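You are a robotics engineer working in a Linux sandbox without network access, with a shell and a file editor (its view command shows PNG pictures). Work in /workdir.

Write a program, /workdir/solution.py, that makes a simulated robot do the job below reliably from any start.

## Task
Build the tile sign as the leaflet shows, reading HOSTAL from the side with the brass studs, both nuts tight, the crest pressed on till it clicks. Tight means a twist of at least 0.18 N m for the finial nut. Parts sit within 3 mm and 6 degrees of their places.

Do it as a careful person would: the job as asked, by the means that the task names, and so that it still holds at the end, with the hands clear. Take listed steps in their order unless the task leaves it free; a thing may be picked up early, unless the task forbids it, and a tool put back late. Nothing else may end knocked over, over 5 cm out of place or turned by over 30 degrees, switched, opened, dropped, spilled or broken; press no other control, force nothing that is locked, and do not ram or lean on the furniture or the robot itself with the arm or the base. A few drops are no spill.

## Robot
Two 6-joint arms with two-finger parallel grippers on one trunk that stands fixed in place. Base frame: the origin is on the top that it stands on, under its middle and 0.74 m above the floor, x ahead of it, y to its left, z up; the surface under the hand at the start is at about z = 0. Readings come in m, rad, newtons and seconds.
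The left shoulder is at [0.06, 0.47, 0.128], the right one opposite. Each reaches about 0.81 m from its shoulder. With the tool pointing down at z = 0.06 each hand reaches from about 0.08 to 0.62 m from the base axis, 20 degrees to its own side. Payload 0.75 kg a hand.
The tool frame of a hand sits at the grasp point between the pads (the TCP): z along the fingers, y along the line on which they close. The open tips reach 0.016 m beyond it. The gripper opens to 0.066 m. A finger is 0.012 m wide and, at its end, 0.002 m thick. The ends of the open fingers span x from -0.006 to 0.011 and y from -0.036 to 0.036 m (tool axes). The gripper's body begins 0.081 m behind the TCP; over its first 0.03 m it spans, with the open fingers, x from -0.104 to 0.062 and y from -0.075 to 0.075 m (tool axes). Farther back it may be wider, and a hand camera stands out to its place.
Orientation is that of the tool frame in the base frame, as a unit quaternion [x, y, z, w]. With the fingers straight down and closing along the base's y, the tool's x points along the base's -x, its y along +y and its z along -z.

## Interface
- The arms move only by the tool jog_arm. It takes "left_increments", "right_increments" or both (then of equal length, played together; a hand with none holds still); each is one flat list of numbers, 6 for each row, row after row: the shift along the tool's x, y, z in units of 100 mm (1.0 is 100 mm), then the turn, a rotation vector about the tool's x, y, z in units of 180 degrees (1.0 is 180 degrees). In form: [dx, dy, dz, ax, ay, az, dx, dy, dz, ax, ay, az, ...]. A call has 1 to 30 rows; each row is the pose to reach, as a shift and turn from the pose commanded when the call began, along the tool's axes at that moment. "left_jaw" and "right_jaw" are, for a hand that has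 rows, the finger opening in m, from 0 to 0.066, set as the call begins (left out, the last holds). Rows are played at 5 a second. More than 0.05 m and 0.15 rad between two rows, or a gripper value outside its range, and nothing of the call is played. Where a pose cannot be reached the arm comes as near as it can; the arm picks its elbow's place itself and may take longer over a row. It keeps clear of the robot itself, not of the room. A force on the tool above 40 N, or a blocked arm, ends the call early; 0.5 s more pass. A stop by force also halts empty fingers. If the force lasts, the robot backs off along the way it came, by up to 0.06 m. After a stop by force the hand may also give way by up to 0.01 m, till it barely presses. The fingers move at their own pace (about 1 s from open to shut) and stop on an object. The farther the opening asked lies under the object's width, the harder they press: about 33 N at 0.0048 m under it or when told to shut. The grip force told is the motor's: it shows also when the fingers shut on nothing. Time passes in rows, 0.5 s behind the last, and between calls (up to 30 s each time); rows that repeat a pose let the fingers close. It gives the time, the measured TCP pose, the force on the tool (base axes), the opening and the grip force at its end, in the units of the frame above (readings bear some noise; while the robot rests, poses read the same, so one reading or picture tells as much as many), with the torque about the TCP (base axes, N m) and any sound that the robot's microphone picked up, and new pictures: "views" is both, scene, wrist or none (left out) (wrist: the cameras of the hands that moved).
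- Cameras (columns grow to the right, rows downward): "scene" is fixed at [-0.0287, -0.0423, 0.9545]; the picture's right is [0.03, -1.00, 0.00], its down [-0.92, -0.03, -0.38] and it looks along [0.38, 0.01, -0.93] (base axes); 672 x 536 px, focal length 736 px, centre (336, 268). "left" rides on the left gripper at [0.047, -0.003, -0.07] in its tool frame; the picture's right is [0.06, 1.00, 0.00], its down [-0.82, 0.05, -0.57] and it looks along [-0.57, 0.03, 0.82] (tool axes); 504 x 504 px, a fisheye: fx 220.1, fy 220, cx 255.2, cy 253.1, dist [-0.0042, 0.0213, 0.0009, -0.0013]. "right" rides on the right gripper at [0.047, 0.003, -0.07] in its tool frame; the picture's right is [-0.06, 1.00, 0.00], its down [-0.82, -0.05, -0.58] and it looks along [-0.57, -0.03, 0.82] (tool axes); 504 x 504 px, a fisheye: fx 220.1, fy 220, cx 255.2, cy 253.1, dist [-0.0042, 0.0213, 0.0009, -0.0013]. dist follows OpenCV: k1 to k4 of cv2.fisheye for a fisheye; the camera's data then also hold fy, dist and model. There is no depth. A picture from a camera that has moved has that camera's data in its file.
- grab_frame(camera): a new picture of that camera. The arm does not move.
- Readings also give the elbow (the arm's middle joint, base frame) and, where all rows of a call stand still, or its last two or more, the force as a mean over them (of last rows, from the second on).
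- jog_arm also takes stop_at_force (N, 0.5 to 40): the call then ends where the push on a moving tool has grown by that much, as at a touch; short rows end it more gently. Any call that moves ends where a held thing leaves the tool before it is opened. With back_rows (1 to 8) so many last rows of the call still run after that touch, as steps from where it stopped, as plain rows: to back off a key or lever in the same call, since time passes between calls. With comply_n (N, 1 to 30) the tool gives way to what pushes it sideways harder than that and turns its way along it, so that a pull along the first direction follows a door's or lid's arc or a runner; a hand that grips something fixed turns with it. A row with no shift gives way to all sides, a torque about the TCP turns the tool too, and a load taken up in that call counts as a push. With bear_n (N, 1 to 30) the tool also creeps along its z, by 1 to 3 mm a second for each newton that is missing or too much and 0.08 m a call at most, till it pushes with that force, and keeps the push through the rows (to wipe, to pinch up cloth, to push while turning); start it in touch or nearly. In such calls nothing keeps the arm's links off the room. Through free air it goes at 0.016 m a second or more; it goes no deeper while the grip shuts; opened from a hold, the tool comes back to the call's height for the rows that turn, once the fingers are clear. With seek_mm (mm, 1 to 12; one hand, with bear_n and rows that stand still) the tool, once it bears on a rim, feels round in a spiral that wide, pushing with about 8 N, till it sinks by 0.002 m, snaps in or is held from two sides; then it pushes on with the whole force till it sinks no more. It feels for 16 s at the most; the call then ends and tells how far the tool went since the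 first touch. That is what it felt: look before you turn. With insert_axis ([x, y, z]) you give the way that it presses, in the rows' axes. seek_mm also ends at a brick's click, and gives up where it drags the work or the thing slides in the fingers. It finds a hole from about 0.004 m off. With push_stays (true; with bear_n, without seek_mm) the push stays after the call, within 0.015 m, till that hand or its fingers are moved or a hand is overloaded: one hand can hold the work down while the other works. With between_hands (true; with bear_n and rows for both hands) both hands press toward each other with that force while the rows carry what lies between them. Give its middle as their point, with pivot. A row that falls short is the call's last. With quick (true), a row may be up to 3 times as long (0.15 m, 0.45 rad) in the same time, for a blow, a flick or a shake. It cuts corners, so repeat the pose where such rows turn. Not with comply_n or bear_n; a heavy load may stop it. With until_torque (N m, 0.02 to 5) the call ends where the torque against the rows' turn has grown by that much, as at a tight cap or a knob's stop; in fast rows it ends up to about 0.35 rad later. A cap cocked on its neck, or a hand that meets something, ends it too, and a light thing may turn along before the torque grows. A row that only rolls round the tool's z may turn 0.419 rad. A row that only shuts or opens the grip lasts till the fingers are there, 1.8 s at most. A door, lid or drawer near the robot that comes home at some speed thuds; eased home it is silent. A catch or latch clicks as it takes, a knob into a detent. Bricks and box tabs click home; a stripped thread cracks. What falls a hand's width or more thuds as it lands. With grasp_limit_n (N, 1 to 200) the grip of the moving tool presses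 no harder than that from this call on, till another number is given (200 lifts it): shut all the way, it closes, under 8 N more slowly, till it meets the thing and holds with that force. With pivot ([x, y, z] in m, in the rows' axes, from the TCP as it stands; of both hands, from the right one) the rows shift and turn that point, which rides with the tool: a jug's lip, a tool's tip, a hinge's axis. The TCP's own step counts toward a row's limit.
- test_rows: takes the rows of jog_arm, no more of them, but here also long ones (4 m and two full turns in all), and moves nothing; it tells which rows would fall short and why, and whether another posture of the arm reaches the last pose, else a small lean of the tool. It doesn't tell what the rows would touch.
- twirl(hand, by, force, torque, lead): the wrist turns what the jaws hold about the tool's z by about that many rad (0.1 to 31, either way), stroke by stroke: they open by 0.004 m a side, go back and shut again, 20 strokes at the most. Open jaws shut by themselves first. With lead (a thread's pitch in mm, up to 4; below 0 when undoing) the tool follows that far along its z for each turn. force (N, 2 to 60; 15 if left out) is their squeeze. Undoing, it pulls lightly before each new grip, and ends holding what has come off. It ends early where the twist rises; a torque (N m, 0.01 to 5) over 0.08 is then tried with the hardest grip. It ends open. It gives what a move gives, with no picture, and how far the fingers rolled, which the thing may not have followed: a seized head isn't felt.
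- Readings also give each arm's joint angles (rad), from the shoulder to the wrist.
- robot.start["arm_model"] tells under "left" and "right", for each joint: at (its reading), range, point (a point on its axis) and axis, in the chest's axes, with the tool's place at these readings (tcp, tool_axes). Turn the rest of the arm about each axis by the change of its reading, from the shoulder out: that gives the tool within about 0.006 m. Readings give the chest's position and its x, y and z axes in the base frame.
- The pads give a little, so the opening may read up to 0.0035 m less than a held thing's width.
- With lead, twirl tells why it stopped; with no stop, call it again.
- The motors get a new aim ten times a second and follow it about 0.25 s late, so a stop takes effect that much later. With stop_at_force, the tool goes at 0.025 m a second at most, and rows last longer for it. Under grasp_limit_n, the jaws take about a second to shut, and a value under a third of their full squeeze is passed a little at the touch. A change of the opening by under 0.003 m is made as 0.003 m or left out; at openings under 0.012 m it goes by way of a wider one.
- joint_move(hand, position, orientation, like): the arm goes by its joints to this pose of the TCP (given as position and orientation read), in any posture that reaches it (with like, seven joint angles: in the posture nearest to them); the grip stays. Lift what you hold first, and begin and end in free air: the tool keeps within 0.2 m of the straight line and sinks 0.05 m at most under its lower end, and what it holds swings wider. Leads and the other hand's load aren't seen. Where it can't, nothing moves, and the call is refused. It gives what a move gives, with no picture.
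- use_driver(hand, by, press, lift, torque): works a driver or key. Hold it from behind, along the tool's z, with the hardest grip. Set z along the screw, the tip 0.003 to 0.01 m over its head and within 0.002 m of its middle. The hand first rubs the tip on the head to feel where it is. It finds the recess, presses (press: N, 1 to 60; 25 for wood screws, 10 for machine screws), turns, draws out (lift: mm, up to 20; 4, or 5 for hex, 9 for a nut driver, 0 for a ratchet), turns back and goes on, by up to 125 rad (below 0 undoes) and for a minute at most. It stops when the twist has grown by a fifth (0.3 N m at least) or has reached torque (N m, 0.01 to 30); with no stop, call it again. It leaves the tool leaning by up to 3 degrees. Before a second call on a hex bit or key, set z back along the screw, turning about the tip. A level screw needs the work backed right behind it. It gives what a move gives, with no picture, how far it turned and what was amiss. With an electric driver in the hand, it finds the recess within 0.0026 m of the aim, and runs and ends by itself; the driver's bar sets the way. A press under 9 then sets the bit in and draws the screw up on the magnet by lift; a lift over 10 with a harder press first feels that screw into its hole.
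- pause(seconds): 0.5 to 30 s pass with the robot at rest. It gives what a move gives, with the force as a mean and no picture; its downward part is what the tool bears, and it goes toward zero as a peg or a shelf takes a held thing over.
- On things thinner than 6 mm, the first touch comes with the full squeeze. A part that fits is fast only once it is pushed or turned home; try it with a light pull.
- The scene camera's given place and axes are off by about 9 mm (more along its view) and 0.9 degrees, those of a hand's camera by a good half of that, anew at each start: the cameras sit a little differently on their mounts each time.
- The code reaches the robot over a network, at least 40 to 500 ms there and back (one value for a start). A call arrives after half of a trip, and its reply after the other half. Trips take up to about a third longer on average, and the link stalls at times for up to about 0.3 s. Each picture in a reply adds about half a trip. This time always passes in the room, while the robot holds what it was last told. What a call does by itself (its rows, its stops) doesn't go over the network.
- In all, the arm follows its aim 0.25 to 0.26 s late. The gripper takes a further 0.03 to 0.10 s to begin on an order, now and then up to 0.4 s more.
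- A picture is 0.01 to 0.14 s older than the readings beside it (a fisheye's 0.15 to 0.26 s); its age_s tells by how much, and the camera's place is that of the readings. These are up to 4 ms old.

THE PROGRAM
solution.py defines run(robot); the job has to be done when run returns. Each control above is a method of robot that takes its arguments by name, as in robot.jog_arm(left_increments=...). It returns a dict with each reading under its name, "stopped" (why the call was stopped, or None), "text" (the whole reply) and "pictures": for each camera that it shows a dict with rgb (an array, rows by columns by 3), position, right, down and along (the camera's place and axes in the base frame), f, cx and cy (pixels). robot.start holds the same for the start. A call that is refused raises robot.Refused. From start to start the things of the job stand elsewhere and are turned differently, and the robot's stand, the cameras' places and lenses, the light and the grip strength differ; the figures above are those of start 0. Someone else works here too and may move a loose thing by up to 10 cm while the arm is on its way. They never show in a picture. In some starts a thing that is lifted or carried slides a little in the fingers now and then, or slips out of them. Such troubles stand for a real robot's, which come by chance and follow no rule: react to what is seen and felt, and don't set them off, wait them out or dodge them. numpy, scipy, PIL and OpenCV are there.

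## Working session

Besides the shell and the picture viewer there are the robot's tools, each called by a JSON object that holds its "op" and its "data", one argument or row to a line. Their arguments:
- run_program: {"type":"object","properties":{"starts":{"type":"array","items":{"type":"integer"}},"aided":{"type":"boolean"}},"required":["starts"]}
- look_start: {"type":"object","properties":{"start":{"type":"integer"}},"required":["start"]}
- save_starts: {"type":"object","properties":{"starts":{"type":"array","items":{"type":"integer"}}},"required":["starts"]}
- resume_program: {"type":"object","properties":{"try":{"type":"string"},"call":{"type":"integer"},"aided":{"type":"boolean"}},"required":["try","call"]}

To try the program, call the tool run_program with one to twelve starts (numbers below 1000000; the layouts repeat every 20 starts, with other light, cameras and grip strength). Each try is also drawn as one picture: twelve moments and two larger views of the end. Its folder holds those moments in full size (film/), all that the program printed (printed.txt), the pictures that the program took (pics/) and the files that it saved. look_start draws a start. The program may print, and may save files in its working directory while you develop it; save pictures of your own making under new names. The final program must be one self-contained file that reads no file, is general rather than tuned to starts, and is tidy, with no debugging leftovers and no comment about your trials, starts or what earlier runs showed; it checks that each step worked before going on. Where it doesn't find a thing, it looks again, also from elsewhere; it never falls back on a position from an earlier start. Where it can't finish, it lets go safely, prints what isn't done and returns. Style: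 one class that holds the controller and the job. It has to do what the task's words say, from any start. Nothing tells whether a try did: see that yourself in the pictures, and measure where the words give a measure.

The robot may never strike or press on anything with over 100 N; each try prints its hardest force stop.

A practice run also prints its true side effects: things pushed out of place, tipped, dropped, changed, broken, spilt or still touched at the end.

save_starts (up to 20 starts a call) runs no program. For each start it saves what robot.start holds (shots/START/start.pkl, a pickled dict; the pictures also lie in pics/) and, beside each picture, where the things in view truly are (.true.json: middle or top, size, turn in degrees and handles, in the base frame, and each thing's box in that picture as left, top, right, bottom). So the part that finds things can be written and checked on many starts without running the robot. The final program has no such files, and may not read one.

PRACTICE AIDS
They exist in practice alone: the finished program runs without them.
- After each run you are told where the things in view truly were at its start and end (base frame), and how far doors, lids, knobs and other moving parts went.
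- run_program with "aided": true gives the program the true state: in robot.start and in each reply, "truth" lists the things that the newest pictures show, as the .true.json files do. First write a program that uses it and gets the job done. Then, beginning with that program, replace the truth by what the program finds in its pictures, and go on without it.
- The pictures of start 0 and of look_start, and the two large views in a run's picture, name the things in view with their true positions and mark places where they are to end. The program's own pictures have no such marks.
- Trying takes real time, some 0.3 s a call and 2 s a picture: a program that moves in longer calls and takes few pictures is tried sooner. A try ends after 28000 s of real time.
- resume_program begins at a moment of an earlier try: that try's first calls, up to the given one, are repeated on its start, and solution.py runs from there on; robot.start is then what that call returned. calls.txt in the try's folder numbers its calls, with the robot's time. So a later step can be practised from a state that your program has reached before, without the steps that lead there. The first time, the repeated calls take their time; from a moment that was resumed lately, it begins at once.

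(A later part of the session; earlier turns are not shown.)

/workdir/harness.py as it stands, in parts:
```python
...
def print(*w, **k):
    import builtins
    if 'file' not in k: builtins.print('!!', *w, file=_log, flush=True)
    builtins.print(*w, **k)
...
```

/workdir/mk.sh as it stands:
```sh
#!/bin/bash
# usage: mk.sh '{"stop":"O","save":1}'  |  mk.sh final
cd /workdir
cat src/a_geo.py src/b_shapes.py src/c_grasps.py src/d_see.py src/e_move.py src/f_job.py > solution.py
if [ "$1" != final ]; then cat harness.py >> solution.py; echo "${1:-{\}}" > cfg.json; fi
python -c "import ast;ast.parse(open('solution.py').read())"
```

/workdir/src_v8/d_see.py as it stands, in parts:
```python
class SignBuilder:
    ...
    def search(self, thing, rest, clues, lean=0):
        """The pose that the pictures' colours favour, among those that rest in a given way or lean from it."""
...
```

```bash
cd /workdir; ./mk.sh final; cp solution.py final_050.py; wc -l solution.py; grep -n "open(\|pickle\|import \|TODO\|print(" solution.py; python -m pyflakes solution.py 2>&1 | head
```

```text
1931 solution.py
8:import contextlib
9:import functools
10:import heapq
11:import itertools
12:from types import SimpleNamespace as Record
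14:import cv2
15:import numpy as np
16:from scipy.spatial import ConvexHull
17:from scipy.spatial.transform import Rotation
313:def tile_print(letter):
738:    def read_print(self, tile, view):
745:        face = tile_print(tile.name)
753:    def heed_print(self, tile, views):
755:        upright = sum(self.read_print(tile, view) for view in views)
1103:        if thing.name in WORD and self.heed_print(thing, views) < 0:
1558:    def show_print(self, arm):
1565:        upright = self.heed_print(tile, self.views[-1:]) if tile.support > 0.7 else 0
1672:                self.show_print(arm)
1903:                print(f'{part.name}: {mishap}')
1917:            print('The sign is built.')
1920:            print(f'Stopped, as {mishap}. Not fitted: {", ".join(left)}.')
python3.13: No module named pyflakes
```

{"op": "run_program", "data": {
  "starts": [349,350,351,352,353,354,355,356,357,358,359,366]
}}

```text
start 349: the program ran to its end; ended at 987 s after 575 calls; force stops 0; side effects: none; picture: runs/050_start349/film.png
truly, at the start (base frame, m): sign stand middle [0.346, 0.034, 0.067], turned -89.0 degrees; blue letter tile middle [0.338, 0.374, 0.05], turned -89.0 degrees; yellow letter tile middle [0.402, -0.219, 0.05], turned -89.0 degrees; green letter tile middle [0.354, -0.306, 0.05], turned -89.0 degrees; orange letter tile middle [0.29, 0.288, 0.05], turned -89.0 degrees; red letter tile middle [0.39, 0.29, 0.05], turned -89.0 degrees; purple letter tile middle [0.302, -0.222, 0.05], turned -89.0 degrees; top bar middle [0.236, 0.032, 0.032], turned -89.0 degrees; finial nut middle [0.422, 0.066, 0.027], turned 76.0 degrees; finial nut middle [0.251, -0.33, 0.027], turned 71.0 degrees; flower crest middle [0.446, -0.315, 0.022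], turned -172.0 degrees; beige work board middle [0.341, 0.034, 0.013], turned -89.0 degrees; tile sign leaflet middle [0.638, 0.016, 0.133], turned -91.0 degrees
truly, at the end (base frame, m): sign stand middle [0.346, 0.034, 0.067], turned -89.0 degrees; blue letter tile middle [0.344, 0.174, 0.066], turned -89.0 degrees; yellow letter tile middle [0.344, 0.118, 0.066], turned -89.0 degrees; green letter tile middle [0.346, 0.062, 0.066], turned -88.0 degrees; orange letter tile middle [0.348, 0.006, 0.066], turned -89.0 degrees; red letter tile middle [0.349, -0.051, 0.066], turned -89.0 degrees; purple letter tile middle [0.349, -0.105, 0.066], turned -89.0 degrees; top bar middle [0.346, 0.033, 0.114], turned -89.0 degrees; finial nut middle [0.342, 0.211, 0.125], turned -157.0 degrees; finial nut middle [0.35, -0.143, 0.125], turned 71.0 degrees; flower crest middle [0.346, 0.033, 0.145], turned 90.0 degrees; beige work board middle [0.341, 0.034, 0.013], turned -89.0 degrees
The sign is built.

start 350: the program ran to its end; ended at 1100 s after 650 calls; force stops 0; side effects: none; picture: runs/050_start350/film.png
truly, at the start (base frame, m): sign stand middle [0.345, 0.081, 0.067], turned -91.0 degrees; blue letter tile middle [0.35, 0.421, 0.05], turned -91.0 degrees; yellow letter tile middle [0.392, -0.174, 0.05], turned -91.0 degrees; green letter tile middle [0.341, -0.259, 0.05], turned -91.0 degrees; orange letter tile middle [0.299, 0.337, 0.05], turned -91.0 degrees; red letter tile middle [0.399, 0.336, 0.05], turned -91.0 degrees; purple letter tile middle [0.292, -0.173, 0.05], turned -91.0 degrees; top bar middle [0.235, 0.083, 0.032], turned -91.0 degrees; finial nut middle [0.422, 0.087, 0.027], turned 177.0 degrees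; finial nut middle [0.203, -0.18, 0.027], turned 113.0 degrees; flower crest middle [0.434, -0.125, 0.022], turned -117.0 degrees; beige work board middle [0.34, 0.082, 0.013], turned -91.0 degrees; tile sign leaflet middle [0.635, 0.018, 0.133], turned -91.0 degrees
truly, at the end (base frame, m): sign stand middle [0.345, 0.082, 0.067], turned -91.0 degrees; blue letter tile middle [0.348, 0.222, 0.066], turned -91.0 degrees; yellow letter tile middle [0.347, 0.165, 0.066], turned -90.0 degrees; green letter tile middle [0.346, 0.11, 0.066], turned -90.0 degrees; orange letter tile middle [0.345, 0.053, 0.066], turned -90.0 degrees; red letter tile middle [0.344, -0.003, 0.066], turned -91.0 degrees; purple letter tile middle [0.343, -0.058, 0.066], turned -91.0 degrees; top bar middle [0.345, 0.081, 0.114], turned -91.0 degrees; finial nut middle [0.348, 0.259, 0.125], turned -51.0 degrees; finial nut middle [0.343, -0.095, 0.125], turned 78.0 degrees; flower crest middle [0.345, 0.081, 0.145], turned 89.0 degrees; beige work board middle [0.34, 0.082, 0.013], turned -91.0 degrees
The sign is built.

start 351: the program ran to its end; ended at 1034 s after 622 calls; force stops 0; side effects: none; picture: runs/050_start351/film.png
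truly, at the start (base frame, m): sign stand middle [0.417, -0.025, 0.067], turned -85.0 degrees; blue letter tile middle [0.366, 0.327, 0.05], turned -90.0 degrees; yellow letter tile middle [0.415, -0.268, 0.05], turned -90.0 degrees; green letter tile middle [0.365, -0.353, 0.05], turned -90.0 degrees; orange letter tile middle [0.316, 0.242, 0.05], turned -90.0 degrees; red letter tile middle [0.416, 0.242, 0.05], turned -90.0 degrees; purple letter tile middle [0.315, -0.268, 0.05], turned -90.0 degrees; top bar middle [0.255, -0.013, 0.032], turned -90.0 degrees; finial nut middle [0.372, 0.387, 0.027], turned 18.0 degrees; finial nut middle [0.208, -0.109, 0.027], turned -18.0 degrees; flower crest middle [0.288, -0.362, 0.022], turned 137.0 degrees; beige work board middle [0.36, -0.013, 0.013], turned -90.0 degrees; tile sign leaflet middle [0.64, 0.0, 0.133], turned -90.0 degrees
truly, at the end (base frame, m): sign stand middle [0.417, -0.025, 0.067], turned -85.0 degrees; blue letter tile middle [0.405, 0.115, 0.066], turned -84.0 degrees; yellow letter tile middle [0.41, 0.059, 0.066], turned -85.0 degrees; green letter tile middle [0.415, 0.004, 0.066], turned -85.0 degrees; orange letter tile middle [0.42, -0.053, 0.066], turned -85.0 degrees; red letter tile middle [0.425, -0.108, 0.066], turned -85.0 degrees; purple letter tile middle [0.43, -0.164, 0.066], turned -85.0 degrees; top bar middle [0.417, -0.025, 0.114], turned -85.0 degrees; finial nut middle [0.401, 0.151, 0.125], turned -31.0 degrees; finial nut middle [0.433, -0.201, 0.125], turned -54.0 degrees; flower crest middle [0.417, -0.025, 0.145], turned 94.0 degrees
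The sign is built.

start 352: the program ran to its end; ended at 1253 s after 672 calls; force stops 0; side effects: none; picture: runs/050_start352/film.png
truly, at the start (base frame, m): sign stand middle [0.359, 0.025, 0.067], turned -89.0 degrees; blue letter tile middle [0.354, 0.365, 0.05], turned -89.0 degrees; yellow letter tile middle [0.413, -0.229, 0.05], turned -89.0 degrees; green letter tile middle [0.364, -0.315, 0.05], turned -89.0 degrees; orange letter tile middle [0.305, 0.279, 0.05], turned -89.0 degrees; red letter tile middle [0.405, 0.281, 0.05], turned -89.0 degrees; purple letter tile middle [0.313, -0.23, 0.05], turned -89.0 degrees; top bar middle [0.249, 0.024, 0.032], turned -89.0 degrees; finial nut middle [0.199, 0.113, 0.027], turned -74.0 degrees; finial nut middle [0.276, -0.226, 0.027], turned 32.0 degrees; flower crest middle [0.453, -0.303, 0.022], turned -47.0 degrees; beige work board middle [0.354, 0.025, 0.013], turned -89.0 degrees; tile sign leaflet middle [0.641, 0.009, 0.133], turned -90.0 degrees
truly, at the end (base frame, m): sign stand middle [0.359, 0.026, 0.067], turned -89.0 degrees; blue letter tile middle [0.357, 0.166, 0.066], turned -89.0 degrees; yellow letter tile middle [0.358, 0.11, 0.066], turned -90.0 degrees; green letter tile middle [0.358, 0.054, 0.066], turned -90.0 degrees; orange letter tile middle [0.36, -0.002, 0.066], turned -89.0 degrees; red letter tile middle [0.36, -0.059, 0.066], turned -89.0 degrees; purple letter tile middle [0.361, -0.114, 0.066], turned -89.0 degrees; top bar middle [0.359, 0.026, 0.114], turned -89.0 degrees; finial nut middle [0.356, 0.203, 0.125], turned -80.0 degrees; finial nut middle [0.361, -0.151, 0.125], turned 75.0 degrees; flower crest middle [0.359,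 0.026, 0.145], turned 91.0 degrees; beige work board middle [0.354, 0.025, 0.013], turned -89.0 degrees
crest: the crest slipped out of the fingers
The sign is built.

start 353: the program ran to its end; ended at 1261 s after 764 calls; force stops 0; side effects: none; picture: runs/050_start353/film.png
truly, at the start (base frame, m): sign stand middle [0.364, 0.029, 0.067], turned -90.0 degrees; blue letter tile middle [0.361, 0.369, 0.05], turned -90.0 degrees; yellow letter tile middle [0.415, -0.225, 0.05], turned -90.0 degrees; green letter tile middle [0.366, -0.311, 0.05], turned -90.0 degrees; orange letter tile middle [0.312, 0.284, 0.05], turned -90.0 degrees; red letter tile middle [0.412, 0.285, 0.05], turned -90.0 degrees; purple letter tile middle [0.315, -0.226, 0.05], turned -90.0 degrees; top bar middle [0.254, 0.029, 0.032], turned -90.0 degrees; finial nut middle [0.407, 0.446, 0.027], turned -156.0 degrees; finial nut middle [0.167, 0.017, 0.011], turned 72.0 degrees; flower crest middle [0.487, -0.099, 0.022], turned -167.0 degrees; beige work board middle [0.359, 0.029, 0.013], turned -90.0 degrees; tile sign leaflet middle [0.64, 0.05, 0.133], turned -90.0 degrees
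truly, at the end (base frame, m): sign stand middle [0.363, 0.029, 0.067], turned -90.0 degrees; blue letter tile middle [0.363, 0.17, 0.066], turned -89.0 degrees; yellow letter tile middle [0.363, 0.113, 0.066], turned -89.0 degrees; green letter tile middle [0.363, 0.057, 0.066], turned -90.0 degrees; orange letter tile middle [0.363, 0.002, 0.066], turned -89.0 degrees; red letter tile middle [0.364, -0.055, 0.066], turned -90.0 degrees; purple letter tile middle [0.364, -0.111, 0.066], turned -89.0 degrees; top bar middle [0.364, 0.029, 0.113], turned -90.0 degrees; finial nut middle [0.362, 0.206, 0.125], turned 164.0 degrees; finial nut middle [0.365, -0.148, 0.125], turned 102.0 degrees; flower crest middle [0.364, 0.029, 0.145], turned 92.0 degrees; beige work board middle [0.359, 0.029, 0.013], turned -90.0 degrees
The sign is built.

start 354: the program ran to its end; ended at 1524 s after 797 calls; force stops 0; side effects: none; picture: runs/050_start354/film.png
truly, at the start (base frame, m): sign stand middle [0.367, -0.091, 0.067], turned -90.0 degrees; blue letter tile middle [0.366, 0.249, 0.05], turned -90.0 degrees; yellow letter tile middle [0.417, -0.346, 0.05], turned -90.0 degrees; green letter tile middle [0.367, -0.431, 0.05], turned -90.0 degrees; orange letter tile middle [0.316, 0.164, 0.05], turned -90.0 degrees; red letter tile middle [0.416, 0.164, 0.05], turned -90.0 degrees; purple letter tile middle [0.317, -0.346, 0.05], turned -90.0 degrees; top bar middle [0.257, -0.091, 0.032], turned -90.0 degrees; finial nut middle [0.405, 0.247, 0.027], turned 29.0 degrees; finial nut middle [0.162, -0.076, 0.011], turned -78.0 degrees; flower crest middle [0.462, 0.129, 0.022], turned 96.0 degrees; beige work board middle [0.362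, -0.091, 0.013], turned -90.0 degrees; tile sign leaflet middle [0.64, -0.1, 0.133], turned -90.0 degrees
truly, at the end (base frame, m): sign stand middle [0.367, -0.091, 0.067], turned -90.0 degrees; blue letter tile middle [0.367, 0.048, 0.066], turned -89.0 degrees; yellow letter tile middle [0.367, -0.008, 0.066], turned -90.0 degrees; green letter tile middle [0.367, -0.063, 0.066], turned -91.0 degrees; red letter tile middle [0.367, -0.174, 0.066], turned -91.0 degrees; purple letter tile middle [0.367, -0.232, 0.066], turned -89.0 degrees; top bar middle [0.366, -0.091, 0.114], turned -90.0 degrees; finial nut middle [0.367, 0.086, 0.125], turned -10.0 degrees; finial nut middle [0.367, -0.268, 0.125], turned 147.0 degrees; flower crest middle [0.366, -0.091, 0.145], turned 90.0 degrees; beige work board middle [0.362, -0.091, 0.013], turned -90.0 degrees
bar: the bar slipped out of the fingers
The sign is built.

start 355: the program ran to its end; ended at 1242 s after 643 calls; force stops 0; side effects: none; picture: runs/050_start355/film.png
truly, at the start (base frame, m): sign stand middle [0.375, 0.0, 0.067], turned -90.0 degrees; blue letter tile middle [0.375, 0.34, 0.05], turned -90.0 degrees; yellow letter tile middle [0.425, -0.255, 0.05], turned -90.0 degrees; green letter tile middle [0.375, -0.34, 0.05], turned -90.0 degrees; orange letter tile middle [0.325, 0.255, 0.05], turned -90.0 degrees; red letter tile middle [0.425, 0.255, 0.05], turned -90.0 degrees; purple letter tile middle [0.325, -0.255, 0.05], turned -90.0 degrees; top bar middle [0.265, 0.0, 0.032], turned -90.0 degrees; finial nut middle [0.487, 0.003, 0.027], turned -103.0 degrees; finial nut middle [0.381, -0.392, 0.027], turned 174.0 degrees; flower crest middle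 [0.195, -0.059, 0.017], turned 120.0 degrees; beige work board middle [0.37, 0.0, 0.013], turned -90.0 degrees; tile sign leaflet middle [0.644, -0.019, 0.133], turned -91.0 degrees
truly, at the end (base frame, m): sign stand middle [0.375, 0.0, 0.067], turned -90.0 degrees; blue letter tile middle [0.374, 0.14, 0.066], turned -90.0 degrees; yellow letter tile middle [0.375, 0.085, 0.066], turned -90.0 degrees; green letter tile middle [0.375, 0.029, 0.066], turned -90.0 degrees; orange letter tile middle [0.376, -0.028, 0.066], turned -90.0 degrees; red letter tile middle [0.375, -0.084, 0.066], turned -91.0 degrees; purple letter tile middle [0.375, -0.139, 0.066], turned -90.0 degrees; top bar middle [0.376, 0.001, 0.114], turned -90.0 degrees; finial nut middle [0.375, 0.177, 0.125], turned 179.0 degrees; finial nut middle [0.375, -0.177, 0.125], turned -23.0 degrees; flower crest middle [0.376, 0.001, 0.145], turned 92.0 degrees
The sign is built.

start 356: the program ran to its end; ended at 1342 s after 704 calls; force stops 0; side effects: none; picture: runs/050_start356/film.png
truly, at the start (base frame, m): sign stand middle [0.366, 0.012, 0.067], turned -89.0 degrees; blue letter tile middle [0.363, 0.352, 0.05], turned -89.0 degrees; yellow letter tile middle [0.418, -0.243, 0.05], turned -89.0 degrees; green letter tile middle [0.369, -0.328, 0.05], turned -89.0 degrees; orange letter tile middle [0.313, 0.266, 0.05], turned -89.0 degrees; red letter tile middle [0.413, 0.267, 0.05], turned -89.0 degrees; purple letter tile middle [0.318, -0.244, 0.05], turned -89.0 degrees; top bar middle [0.256, 0.011, 0.032], turned -89.0 degrees; finial nut middle [0.491, -0.061, 0.027], turned 19.0 degrees; finial nut middle [0.215, 0.075, 0.027], turned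 163.0 degrees; flower crest middle [0.431, -0.334, 0.022], turned 134.0 degrees; beige work board middle [0.361, 0.012, 0.013], turned -89.0 degrees; tile sign leaflet middle [0.64, 0.0, 0.133], turned -90.0 degrees
truly, at the end (base frame, m): sign stand middle [0.366, 0.012, 0.067], turned -89.0 degrees; blue letter tile middle [0.365, 0.152, 0.066], turned -89.0 degrees; yellow letter tile middle [0.365, 0.096, 0.066], turned -89.0 degrees; green letter tile middle [0.366, 0.04, 0.066], turned -90.0 degrees; orange letter tile middle [0.366, -0.017, 0.066], turned -89.0 degrees; red letter tile middle [0.367, -0.073, 0.066], turned -89.0 degrees; purple letter tile middle [0.367, -0.128, 0.066], turned -90.0 degrees; top bar middle [0.367, 0.011, 0.114], turned -89.0 degrees; finial nut middle [0.367, -0.165, 0.125], turned 27.0 degrees; finial nut middle [0.364, 0.189, 0.125], turned -161.0 degrees; flower crest middle [0.367, 0.011, 0.145], turned 91.0 degrees
The sign is built.

start 357: the program ran to its end; ended at 1381 s after 719 calls; force stops 0; side effects: none; picture: runs/050_start357/film.png
truly, at the start (base frame, m): sign stand middle [0.353, 0.002, 0.067], turned -87.0 degrees; blue letter tile middle [0.338, 0.341, 0.05], turned -87.0 degrees; yellow letter tile middle [0.414, -0.251, 0.05], turned -87.0 degrees; green letter tile middle [0.368, -0.338, 0.05], turned -87.0 degrees; orange letter tile middle [0.292, 0.254, 0.05], turned -87.0 degrees; red letter tile middle [0.392, 0.259, 0.05], turned -87.0 degrees; purple letter tile middle [0.314, -0.255, 0.05], turned -87.0 degrees; top bar middle [0.243, -0.003, 0.032], turned -87.0 degrees; finial nut middle [0.194, 0.089, 0.027], turned 95.0 degrees; finial nut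 middle [0.474, -0.038, 0.027], turned 171.0 degrees; flower crest middle [0.476, 0.037, 0.022], turned -137.0 degrees; beige work board middle [0.348, 0.001, 0.013], turned -87.0 degrees; tile sign leaflet middle [0.64, 0.0, 0.133], turned -90.0 degrees
truly, at the end (base frame, m): sign stand middle [0.353, 0.002, 0.067], turned -87.0 degrees; blue letter tile middle [0.346, 0.142, 0.066], turned -87.0 degrees; yellow letter tile middle [0.35, 0.086, 0.066], turned -88.0 degrees; green letter tile middle [0.351, 0.031, 0.066], turned -88.0 degrees; orange letter tile middle [0.355, -0.025, 0.066], turned -87.0 degrees; red letter tile middle [0.357, -0.083, 0.066], turned -88.0 degrees; purple letter tile middle [0.359, -0.138, 0.066], turned -88.0 degrees; top bar middle [0.353, 0.003, 0.114], turned -88.0 degrees; finial nut middle [0.345, 0.179, 0.125], turned 141.0 degrees; finial nut middle [0.361, -0.175, 0.125], turned 155.0 degrees; flower crest middle [0.353, 0.003, 0.145], turned 92.0 degrees
first nut: the first nut is not where it was seen
crest: the crest slipped out of the fingers
The sign is built.

start 358: the program ran to its end; ended at 1230 s after 708 calls; force stops 0; side effects: none; picture: runs/050_start358/film.png
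truly, at the start (base frame, m): sign stand middle [0.346, -0.081, 0.067], turned -88.0 degrees; blue letter tile middle [0.333, 0.259, 0.05], turned -88.0 degrees; yellow letter tile middle [0.406, -0.334, 0.05], turned -88.0 degrees; green letter tile middle [0.36, -0.421, 0.05], turned -88.0 degrees; orange letter tile middle [0.286, 0.172, 0.05], turned -88.0 degrees; red letter tile middle [0.386, 0.176, 0.05], turned -88.0 degrees; purple letter tile middle [0.306, -0.338, 0.05], turned -88.0 degrees; top bar middle [0.236, -0.085, 0.032], turned -88.0 degrees; finial nut middle [0.458, 0.149, 0.027], turned 113.0 degrees; finial nut middle [0.345, -0.54, 0.011], turned 112.0 degrees; flower crest middle [0.445, 0.008, 0.022], turned 89.0 degrees; beige work board middle [0.341, -0.081, 0.013], turned -88.0 degrees; tile sign leaflet middle [0.641, -0.108, 0.133], turned -92.0 degrees
truly, at the end (base frame, m): sign stand middle [0.346, -0.081, 0.067], turned -88.0 degrees; blue letter tile middle [0.341, 0.059, 0.066], turned -87.0 degrees; yellow letter tile middle [0.343, 0.003, 0.066], turned -87.0 degrees; green letter tile middle [0.345, -0.053, 0.066], turned -87.0 degrees; orange letter tile middle [0.348, -0.11, 0.066], turned -88.0 degrees; red letter tile middle [0.349, -0.164, 0.066], turned -88.0 degrees; purple letter tile middle [0.351, -0.22, 0.066], turned -89.0 degrees; top bar middle [0.346, -0.081, 0.114], turned -88.0 degrees; finial nut middle [0.339, 0.096, 0.125], turned 74.0 degrees; finial nut middle [0.353, -0.258, 0.125], turned -102.0 degrees; flower crest middle [0.346, -0.081, 0.145], turned 92.0 degrees; beige work board middle [0.341, -0.081, 0.013], turned -88.0 degrees
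The sign is built.

start 359: the program ran to its end; ended at 26 s after 32 calls; force stops 0; side effects: none; picture: runs/050_start359/film.png
truly, at the start (base frame, m): sign stand middle [0.302, 0.009, 0.067], turned -89.0 degrees; blue letter tile middle [0.347, 0.328, 0.05], turned -90.0 degrees; yellow letter tile middle [0.398, -0.267, 0.05], turned -90.0 degrees; green letter tile middle [0.348, -0.352, 0.05], turned -90.0 degrees; orange letter tile middle [0.297, 0.243, 0.05], turned -90.0 degrees; red letter tile middle [0.397, 0.243, 0.05], turned -90.0 degrees; purple letter tile middle [0.298, -0.267, 0.05], turned -90.0 degrees; top bar middle [0.238, -0.012, 0.032], turned -90.0 degrees; finial nut middle [0.377, 0.136, 0.027], turned -116.0 degrees; finial nut middle [0.397, 0.061, 0.027], turned -178.0 degrees; flower crest middle [0.457, -0.22, 0.022], turned -171.0 degrees; beige work board middle [0.343, -0.012, 0.013], turned -90.0 degrees; tile sign leaflet middle [0.629, 0.002, 0.133], turned -88.0 degrees
truly, at the end (base frame, m): sign stand middle [0.302, 0.009, 0.067], turned -89.0 degrees; blue letter tile middle [0.347, 0.328, 0.05], turned -90.0 degrees; yellow letter tile middle [0.398, -0.267, 0.05], turned -90.0 degrees; green letter tile middle [0.348, -0.352, 0.05], turned -90.0 degrees; orange letter tile middle [0.297, 0.243, 0.05], turned -90.0 degrees; red letter tile middle [0.397, 0.243, 0.05], turned -90.0 degrees; purple letter tile middle [0.298, -0.267, 0.05], turned -90.0 degrees; top bar middle [0.238, -0.012, 0.032], turned -90.0 degrees; finial nut middle [0.377, 0.136, 0.027], turned -116.0 degrees; finial nut middle [0.397, 0.061, 0.027], turned -178.0 degrees; flower crest middle [0.457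, -0.22, 0.022], turned -171.0 degrees; beige work board middle [0.343, -0.012, 0.013], turned -90.0 degrees
Stopped, as the board was not found. Not fitted: H, O, S, T, A, L, bar, first nut, second nut, crest.

start 366: the program ran to its end; ended at 1566 s after 799 calls; force stops 0; side effects: none; picture: runs/050_start366/film.png
truly, at the start (base frame, m): sign stand middle [0.335, 0.052, 0.067], turned 97.0 degrees; blue letter tile middle [0.336, 0.385, 0.05], turned -88.0 degrees; yellow letter tile middle [0.41, -0.208, 0.05], turned -88.0 degrees; green letter tile middle [0.363, -0.295, 0.05], turned -88.0 degrees; orange letter tile middle [0.29, 0.298, 0.05], turned -88.0 degrees; red letter tile middle [0.39, 0.302, 0.05], turned -88.0 degrees; purple letter tile middle [0.31, -0.212, 0.05], turned -88.0 degrees; top bar middle [0.24, 0.041, 0.032], turned -88.0 degrees; finial nut middle [0.19, 0.263, 0.027], turned 170.0 degrees; finial nut middle [0.375, -0.182, 0.027], turned 86.0 degrees; flower crest middle [0.468, 0.127, 0.022], turned 74.0 degrees; beige work board middle [0.345, 0.045, 0.013], turned -88.0 degrees; tile sign leaflet middle [0.647, 0.013, 0.133], turned -90.0 degrees
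truly, at the end (base frame, m): sign stand middle [0.336, 0.052, 0.067], turned 97.0 degrees; blue letter tile middle [0.353, -0.086, 0.066], turned 98.0 degrees; yellow letter tile middle [0.346, -0.031, 0.066], turned 97.0 degrees; green letter tile middle [0.339, 0.025, 0.066], turned 97.0 degrees; orange letter tile middle [0.332, 0.08, 0.066], turned 98.0 degrees; red letter tile middle [0.325, 0.136, 0.066], turned 98.0 degrees; purple letter tile middle [0.318, 0.191, 0.066], turned 98.0 degrees; top bar middle [0.336, 0.052, 0.114], turned -83.0 degrees; finial nut middle [0.313, 0.228, 0.125], turned 165.0 degrees; finial nut middle [0.358, -0.123, 0.125], turned 5.0 degrees; flower crest middle [0.336, 0.052, 0.145], turned 97.0 degrees; beige work board middle [0.345, 0.045, 0.013], turned -88.0 degrees
H: a pose is out of the left arm's reach
The sign is built.
```

```bash
cd /workdir; ls runs/050_start359/pics | grep png | tr '\n' ' '; python - <<'EOF'
import cv2,glob,numpy as np
f=sorted(glob.glob('runs/050_start359/pics/*.png')); f=[x for x in f if 'scene' not in x]
ims=[cv2.resize(cv2.imread(x),(400,400)) for x in f[:8]]
cv2.imwrite('v/a.jpg',np.vstack([np.hstack(ims[:4]),np.hstack(ims[4:8])]))
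cv2.imwrite('v/b.jpg',cv2.imread('runs/050_start354/film/'+sorted(__import__('os').listdir('runs/050_start354/film'))[-1]))
EOF
cat off.py
```

```text
000_left.png 000_right.png 000_scene.png 003_left.png 007_right.png 008_left.png 009_right.png 011_left.png 013_right.png 014_left.png 015_right.png 018_left.png 020_right.png 021_left.png 022_right.png 024_left.png 026_right.png 028_left.png 029_right.png # offline access to a checkpoint: from off import *; b = load('025_start27/ck_first_nut.pkl')
import sys, os
src = ''.join(open(f'/workdir/src/{n}.py').read() for n in ('a_geo','b_shapes','c_grasps','d_see','e_move','f_job'))
exec(compile(src, 'solution', 'exec')); exec(open('/workdir/devlib.py').read())
def load(path):
    n, state = pickle.load(open('/workdir/runs/' + path, 'rb'))
    b = SignBuilder.__new__(SignBuilder); vars(b).update(state)
    fresh = SignBuilder(Record(start=state['start0'], Refused=None))
    for t, f in zip(b.things, fresh.things): vars(t).update({**vars(f), **vars(t), 'grasps': f.grasps, 'shape': f.shape, 'rests': f.rests, 'falls': f.falls, 'seats': f.seats})
    return b
def brief(P): return ' '.join(f"{h.arm.name[0]}:{h.kind}:{np.degrees(np.arccos(np.clip(-(h.frame@h.grasp.pose)[2,2],-1,1))):.0f}" for h in P)
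def picture(run, call):
    f = sorted(glob.glob(f'/workdir/runs/{run}/pics/*.json'), key=lambda f: int(f.split('/')[-1].split('_')[0]))[2 + call]; d = json.load(open(f))
    d['rgb'] = cv2.imread(f[:-4] + 'png')[:, :, ::-1].copy()
    return f.split('_')[-1][:-5], d
def campose(p): return pose(p['position'], Rotation.from_matrix(np.column_stack([p[k] for k in ('right', 'down', 'along')])).as_matrix())
def feed(b, run, call, opening=None):
    name, p = picture(run, call); arm = b.arms[name == 'right']
    mount = inverse(read_pose(b.start0, name)) @ campose(b.start0['pictures'][name])
    joints = joints_for(arm.shoulder, campose(p) @ inverse(mount))
    travel = np.abs(joints - arm.joints).sum(); b.doubt[arm.slots, arm.slots] += 0.003 ** 2 * travel + 1e-6
    arm.joints = joints
    if opening is not None: arm.opening = opening
    b.robot = Record(grab_frame=lambda camera: dict(pictures={camera: p}))
    return b.look(arm)
def look_calls(run):
    import re
    return {int(m[2]): int(m[1]) for m in re.finditer(r'#(\d+) look(\d+)', open(f'/workdir/runs/{run}/log.txt').read())}
```

View /workdir/v/a.jpg

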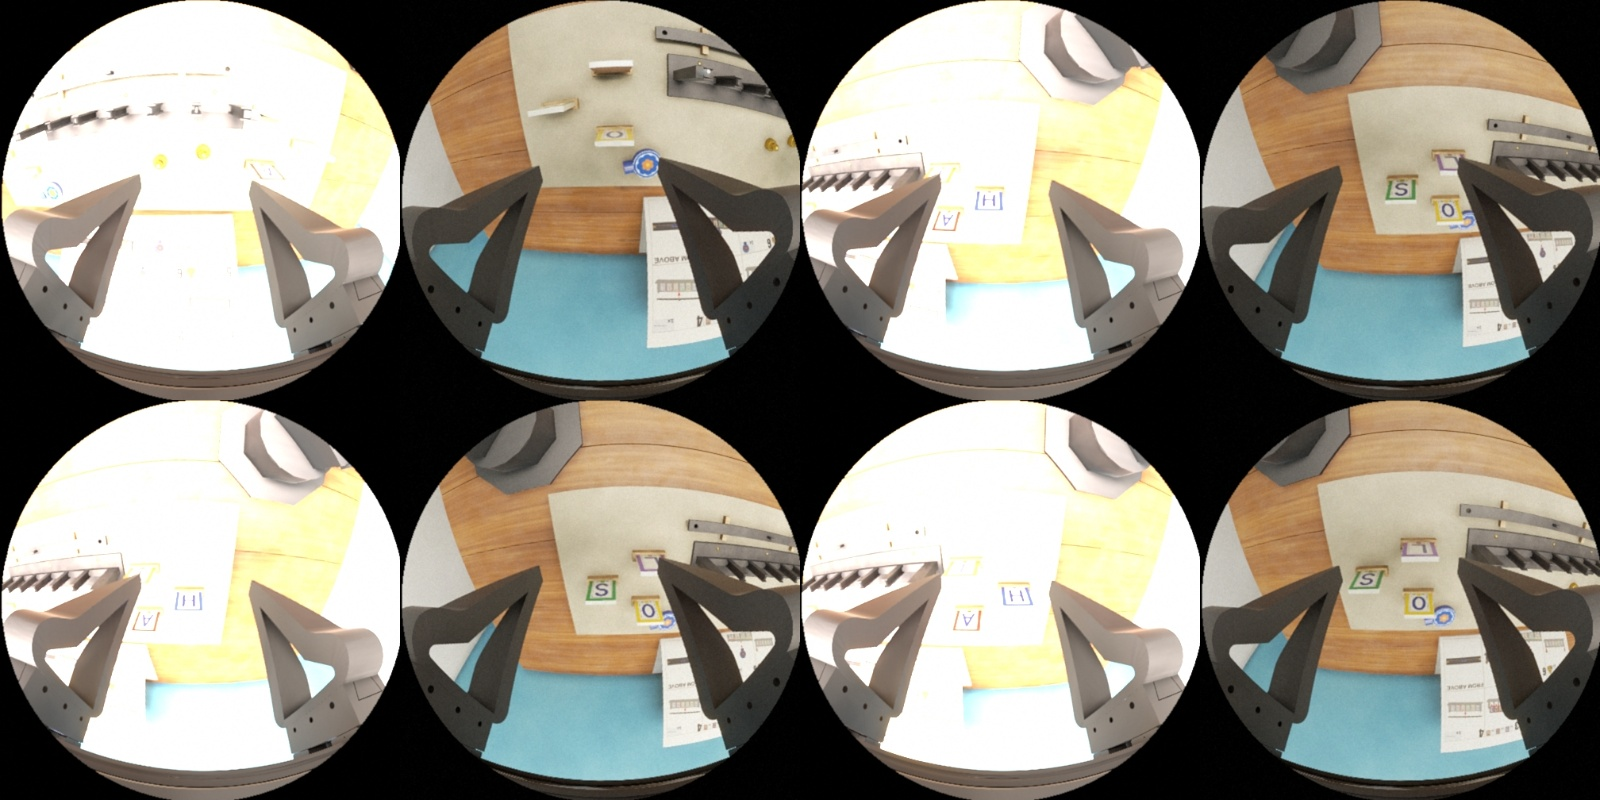

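View /workdir/v/b.jpg

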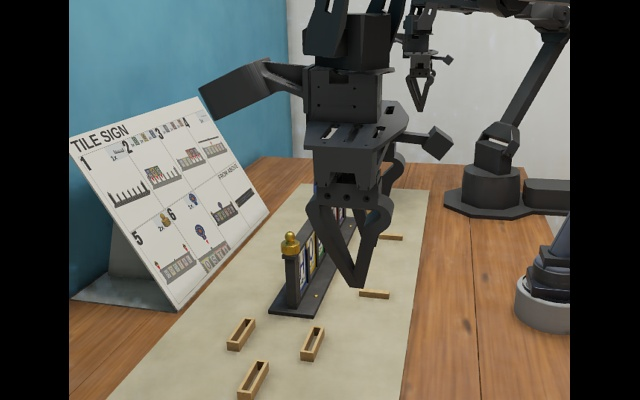

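```bash
cd /workdir; cat > t55.py <<'EOF'
import cv2,glob,numpy as np,re,sys
seen={}
for f in glob.glob('runs/*_start*/pics/000_left.png')+glob.glob('shots/*/pics/000_left.png'):
    s=int(re.search(r'(?:start|shots/)(\d+)',f)[1]); seen.setdefault(s,f)
R=[]
yy,xx=np.indices((504,504)); m=(np.hypot(yy-252,xx-252)<235)&(yy<210)
for s,f in seen.items():
    for side in('left','right'):
        im=cv2.imread(f.replace('left',side))
        if im is None: continue
        R.append((np.median(im[m].mean(1)),(im[m].max(1)>=250).mean(),s,side))
    im=cv2.imread(f.replace('left','scene'))
R.sort(); print(len(seen),'starts')
print('dark',[(int(a),s,d[0]) for a,b,s,d in R[:8]]); print('bright',[(int(a),round(float(b),2),s,d[0]) for a,b,s,d in R[-12:]])
print(np.percentile([r[0] for r in R],[5,25,50,75,95]))
EOF
python t55.py; cat runs/050_start359/pics/000_left.json | cut -c1-600; ls shots | wc -l; python - <<'EOF'
import cv2,glob,numpy as np
f=sorted(glob.glob('runs/050_start354/pics/*.png'),key=lambda x:int(x.split('/')[-1].split('_')[0]))
cv2.imwrite('v/b.jpg',np.hstack([cv2.imread(x) for x in f[-3:]]))
EOF
```

```text
210 starts
dark [(121, 190, 'r'), (122, 23, 'l'), (123, 184, 'r'), (124, 103, 'l'), (124, 121, 'r'), (126, 0, 'l'), (126, 24, 'l'), (126, 138, 'r')]
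bright [(203, 0.09, 31, 'l'), (203, 0.13, 355, 'r'), (204, 0.12, 49, 'r'), (204, 0.07, 171, 'l'), (204, 0.22, 54, 'l'), (206, 0.0, 151, 'l'), (208, 0.09, 122, 'r'), (208, 0.26, 10, 'l'), (212, 0.37, 57, 'r'), (213, 0.69, 104, 'l'), (218, 0.29, 158, 'l'), (254, 0.94, 359, 'l')]
[134.3        148.91666667 161.66666667 174.33333333 193.01666667]
{"position": [0.287, 0.1114, 0.3021], "right": [-0.0542, 0.9984, 0.0173], "down": [0.8245, 0.0348, 0.5648], "along": [0.5634, 0.0449, -0.825], "f": 220.1, "cx": 255.2, "cy": 253.1, "fy": 220.0, "dist": [-0.0042, 0.0213, 0.0009, -0.0013], "model": "fisheye", "age_s": 0.183}
120
```

View /workdir/v/b.jpg

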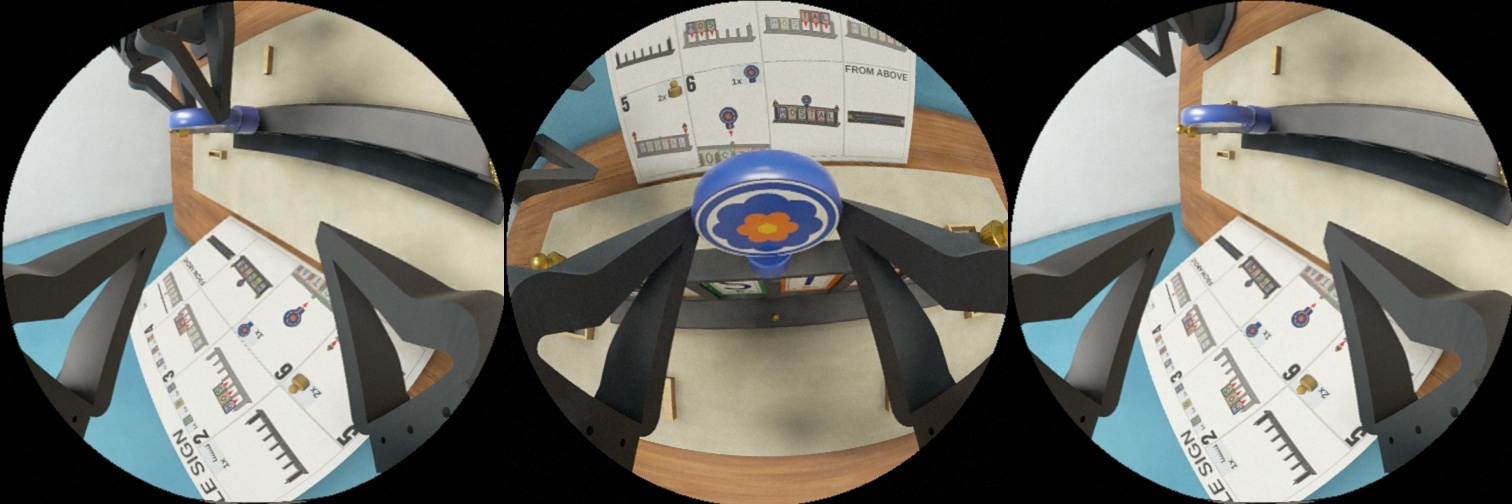

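{"op": "save_starts", "data": {
  "starts": [359,1000,1001,1002,1003,1004,1005,1006,1007,1008,1009,1010,1011,1012,1013,1014,1015,1016,1017,1019]
}}

```text
shots/359: start.pkl, pics/000_scene.true.json, pics/000_right.true.json, pics/000_left.true.json
shots/1000: start.pkl, pics/000_scene.true.json, pics/000_right.true.json, pics/000_left.true.json
shots/1001: start.pkl, pics/000_scene.true.json, pics/000_right.true.json, pics/000_left.true.json
shots/1002: start.pkl, pics/000_scene.true.json, pics/000_right.true.json, pics/000_left.true.json
shots/1003: start.pkl, pics/000_scene.true.json, pics/000_right.true.json, pics/000_left.true.json
shots/1004: start.pkl, pics/000_scene.true.json, pics/000_right.true.json, pics/000_left.true.json
shots/1005: start.pkl, pics/000_scene.true.json, pics/000_right.true.json, pics/000_left.true.json
shots/1006: start.pkl, pics/000_scene.true.json, pics/000_right.true.json, pics/000_left.true.json
shots/1007: start.pkl, pics/000_scene.true.json, pics/000_right.true.json, pics/000_left.true.json
shots/1008: start.pkl, pics/000_scene.true.json, pics/000_right.true.json, pics/000_left.true.json
shots/1009: start.pkl, pics/000_scene.true.json, pics/000_right.true.json, pics/000_left.true.json
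shots/1010: start.pkl, pics/000_scene.true.json, pics/000_right.true.json, pics/000_left.true.json
shots/1011: start.pkl, pics/000_scene.true.json, pics/000_right.true.json, pics/000_left.true.json
shots/1012: start.pkl, pics/000_scene.true.json, pics/000_right.true.json, pics/000_left.true.json
shots/1013: start.pkl, pics/000_scene.true.json, pics/000_right.true.json, pics/000_left.true.json
shots/1014: start.pkl, pics/000_scene.true.json, pics/000_right.true.json, pics/000_left.true.json
shots/1015: start.pkl, pics/000_scene.true.json, pics/000_right.true.json, pics/000_left.true.json
shots/1016: start.pkl, pics/000_scene.true.json, pics/000_right.true.json, pics/000_left.true.json
shots/1017: start.pkl, pics/000_scene.true.json, pics/000_right.true.json, pics/000_left.true.json
shots/1019: start.pkl, pics/000_scene.true.json, pics/000_right.true.json, pics/000_left.true.json
```

{"op": "save_starts", "data": {
  "starts": [1039,1059,1079,1099,1119,1139,1159,1179,1199,1219,1239,1259,1279,1299,1319,1339,1359,1379,1399,1419]
}}

```text
shots/1039: start.pkl, pics/000_scene.true.json, pics/000_right.true.json, pics/000_left.true.json
shots/1059: start.pkl, pics/000_scene.true.json, pics/000_right.true.json, pics/000_left.true.json
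shots/1079: start.pkl, pics/000_scene.true.json, pics/000_right.true.json, pics/000_left.true.json
shots/1099: start.pkl, pics/000_scene.true.json, pics/000_right.true.json, pics/000_left.true.json
shots/1119: start.pkl, pics/000_scene.true.json, pics/000_right.true.json, pics/000_left.true.json
shots/1139: start.pkl, pics/000_scene.true.json, pics/000_right.true.json, pics/000_left.true.json
shots/1159: start.pkl, pics/000_scene.true.json, pics/000_right.true.json, pics/000_left.true.json
shots/1179: start.pkl, pics/000_scene.true.json, pics/000_right.true.json, pics/000_left.true.json
shots/1199: start.pkl, pics/000_scene.true.json, pics/000_right.true.json, pics/000_left.true.json
shots/1219: start.pkl, pics/000_scene.true.json, pics/000_right.true.json, pics/000_left.true.json
shots/1239: start.pkl, pics/000_scene.true.json, pics/000_right.true.json, pics/000_left.true.json
shots/1259: start.pkl, pics/000_scene.true.json, pics/000_right.true.json, pics/000_left.true.json
shots/1279: start.pkl, pics/000_scene.true.json, pics/000_right.true.json, pics/000_left.true.json
shots/1299: start.pkl, pics/000_scene.true.json, pics/000_right.true.json, pics/000_left.true.json
shots/1319: start.pkl, pics/000_scene.true.json, pics/000_right.true.json, pics/000_left.true.json
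shots/1339: start.pkl, pics/000_scene.true.json, pics/000_right.true.json, pics/000_left.true.json
shots/1359: start.pkl, pics/000_scene.true.json, pics/000_right.true.json, pics/000_left.true.json
shots/1379: start.pkl, pics/000_scene.true.json, pics/000_right.true.json, pics/000_left.true.json
shots/1399: start.pkl, pics/000_scene.true.json, pics/000_right.true.json, pics/000_left.true.json
shots/1419: start.pkl, pics/000_scene.true.json, pics/000_right.true.json, pics/000_left.true.json
```

{"op": "save_starts", "data": {
  "starts": [2000,2001,2002,2003,2004,2005,2006,2007,2008,2009,2010,2011,2012,2013,2014,2015,2016,2017,2018,2019]
}}

```text
shots/2000: start.pkl, pics/000_scene.true.json, pics/000_right.true.json, pics/000_left.true.json
shots/2001: start.pkl, pics/000_scene.true.json, pics/000_right.true.json, pics/000_left.true.json
shots/2002: start.pkl, pics/000_scene.true.json, pics/000_right.true.json, pics/000_left.true.json
shots/2003: start.pkl, pics/000_scene.true.json, pics/000_right.true.json, pics/000_left.true.json
shots/2004: start.pkl, pics/000_scene.true.json, pics/000_right.true.json, pics/000_left.true.json
shots/2005: start.pkl, pics/000_scene.true.json, pics/000_right.true.json, pics/000_left.true.json
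shots/2006: start.pkl, pics/000_scene.true.json, pics/000_right.true.json, pics/000_left.true.json
shots/2007: start.pkl, pics/000_scene.true.json, pics/000_right.true.json, pics/000_left.true.json
shots/2008: start.pkl, pics/000_scene.true.json, pics/000_right.true.json, pics/000_left.true.json
shots/2009: start.pkl, pics/000_scene.true.json, pics/000_right.true.json, pics/000_left.true.json
shots/2010: start.pkl, pics/000_scene.true.json, pics/000_right.true.json, pics/000_left.true.json
shots/2011: start.pkl, pics/000_scene.true.json, pics/000_right.true.json, pics/000_left.true.json
shots/2012: start.pkl, pics/000_scene.true.json, pics/000_right.true.json, pics/000_left.true.json
shots/2013: start.pkl, pics/000_scene.true.json, pics/000_right.true.json, pics/000_left.true.json
shots/2014: start.pkl, pics/000_scene.true.json, pics/000_right.true.json, pics/000_left.true.json
shots/2015: start.pkl, pics/000_scene.true.json, pics/000_right.true.json, pics/000_left.true.json
shots/2016: start.pkl, pics/000_scene.true.json, pics/000_right.true.json, pics/000_left.true.json
shots/2017: start.pkl, pics/000_scene.true.json, pics/000_right.true.json, pics/000_left.true.json
shots/2018: start.pkl, pics/000_scene.true.json, pics/000_right.true.json, pics/000_left.true.json
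shots/2019: start.pkl, pics/000_scene.true.json, pics/000_right.true.json, pics/000_left.true.json
```

{"op": "save_starts", "data": {
  "starts": [2020,2021,2022,2023,2024,2025,2026,2027,2028,2029,2030,2031,2032,2033,2034,2035,2036,2037,2038,2039]
}}

```text
shots/2020: start.pkl, pics/000_scene.true.json, pics/000_right.true.json, pics/000_left.true.json
shots/2021: start.pkl, pics/000_scene.true.json, pics/000_right.true.json, pics/000_left.true.json
shots/2022: start.pkl, pics/000_scene.true.json, pics/000_right.true.json, pics/000_left.true.json
shots/2023: start.pkl, pics/000_scene.true.json, pics/000_right.true.json, pics/000_left.true.json
shots/2024: start.pkl, pics/000_scene.true.json, pics/000_right.true.json, pics/000_left.true.json
shots/2025: start.pkl, pics/000_scene.true.json, pics/000_right.true.json, pics/000_left.true.json
shots/2026: start.pkl, pics/000_scene.true.json, pics/000_right.true.json, pics/000_left.true.json
shots/2027: start.pkl, pics/000_scene.true.json, pics/000_right.true.json, pics/000_left.true.json
shots/2028: start.pkl, pics/000_scene.true.json, pics/000_right.true.json, pics/000_left.true.json
shots/2029: start.pkl, pics/000_scene.true.json, pics/000_right.true.json, pics/000_left.true.json
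shots/2030: start.pkl, pics/000_scene.true.json, pics/000_right.true.json, pics/000_left.true.json
shots/2031: start.pkl, pics/000_scene.true.json, pics/000_right.true.json, pics/000_left.true.json
shots/2032: start.pkl, pics/000_scene.true.json, pics/000_right.true.json, pics/000_left.true.json
shots/2033: start.pkl, pics/000_scene.true.json, pics/000_right.true.json, pics/000_left.true.json
shots/2034: start.pkl, pics/000_scene.true.json, pics/000_right.true.json, pics/000_left.true.json
shots/2035: start.pkl, pics/000_scene.true.json, pics/000_right.true.json, pics/000_left.true.json
shots/2036: start.pkl, pics/000_scene.true.json, pics/000_right.true.json, pics/000_left.true.json
shots/2037: start.pkl, pics/000_scene.true.json, pics/000_right.true.json, pics/000_left.true.json
shots/2038: start.pkl, pics/000_scene.true.json, pics/000_right.true.json, pics/000_left.true.json
shots/2039: start.pkl, pics/000_scene.true.json, pics/000_right.true.json, pics/000_left.true.json
```

{"op": "save_starts", "data": {
  "starts": [2040,2041,2042,2043,2044,2045,2046,2047,2048,2049,2050,2051,2052,2053,2054,2055,2056,2057,2058,2059]
}}

```text
shots/2040: start.pkl, pics/000_scene.true.json, pics/000_right.true.json, pics/000_left.true.json
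shots/2041: start.pkl, pics/000_scene.true.json, pics/000_right.true.json, pics/000_left.true.json
shots/2042: start.pkl, pics/000_scene.true.json, pics/000_right.true.json, pics/000_left.true.json
shots/2043: start.pkl, pics/000_scene.true.json, pics/000_right.true.json, pics/000_left.true.json
shots/2044: start.pkl, pics/000_scene.true.json, pics/000_right.true.json, pics/000_left.true.json
shots/2045: start.pkl, pics/000_scene.true.json, pics/000_right.true.json, pics/000_left.true.json
shots/2046: start.pkl, pics/000_scene.true.json, pics/000_right.true.json, pics/000_left.true.json
shots/2047: start.pkl, pics/000_scene.true.json, pics/000_right.true.json, pics/000_left.true.json
shots/2048: start.pkl, pics/000_scene.true.json, pics/000_right.true.json, pics/000_left.true.json
shots/2049: start.pkl, pics/000_scene.true.json, pics/000_right.true.json, pics/000_left.true.json
shots/2050: start.pkl, pics/000_scene.true.json, pics/000_right.true.json, pics/000_left.true.json
shots/2051: start.pkl, pics/000_scene.true.json, pics/000_right.true.json, pics/000_left.true.json
shots/2052: start.pkl, pics/000_scene.true.json, pics/000_right.true.json, pics/000_left.true.json
shots/2053: start.pkl, pics/000_scene.true.json, pics/000_right.true.json, pics/000_left.true.json
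shots/2054: start.pkl, pics/000_scene.true.json, pics/000_right.true.json, pics/000_left.true.json
shots/2055: start.pkl, pics/000_scene.true.json, pics/000_right.true.json, pics/000_left.true.json
shots/2056: start.pkl, pics/000_scene.true.json, pics/000_right.true.json, pics/000_left.true.json
shots/2057: start.pkl, pics/000_scene.true.json, pics/000_right.true.json, pics/000_left.true.json
shots/2058: start.pkl, pics/000_scene.true.json, pics/000_right.true.json, pics/000_left.true.json
shots/2059: start.pkl, pics/000_scene.true.json, pics/000_right.true.json, pics/000_left.true.json
```

```bash
cd /workdir; python t55.py; python - <<'EOF'
import cv2,numpy as np
ims=[cv2.resize(cv2.imread(f),(400,400)) for f in ['shots/359/pics/000_left.png','runs/039_start104/pics/000_left.png','shots/158/pics/000_left.png','shots/359/pics/000_scene.png'] if cv2.imread(f) is not None]
cv2.imwrite('v/a.jpg',np.hstack(ims))
EOF
```

```text
309 starts
dark [(104, 2041, 'l'), (121, 190, 'r'), (122, 23, 'l'), (123, 2053, 'r'), (123, 184, 'r'), (123, 2020, 'l'), (124, 1015, 'l'), (124, 2032, 'r')]
bright [(204, 0.22, 54, 'l'), (204, 0.39, 1008, 'r'), (206, 0.0, 151, 'l'), (206, 0.31, 2017, 'l'), (208, 0.09, 122, 'r'), (208, 0.26, 10, 'l'), (210, 0.03, 2031, 'r'), (212, 0.37, 57, 'r'), (213, 0.06, 2038, 'r'), (213, 0.69, 104, 'l'), (218, 0.29, 158, 'l'), (254, 0.94, 359, 'l')]
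[131.33333333 147.75       161.33333333 173.66666667 194.        ]
```

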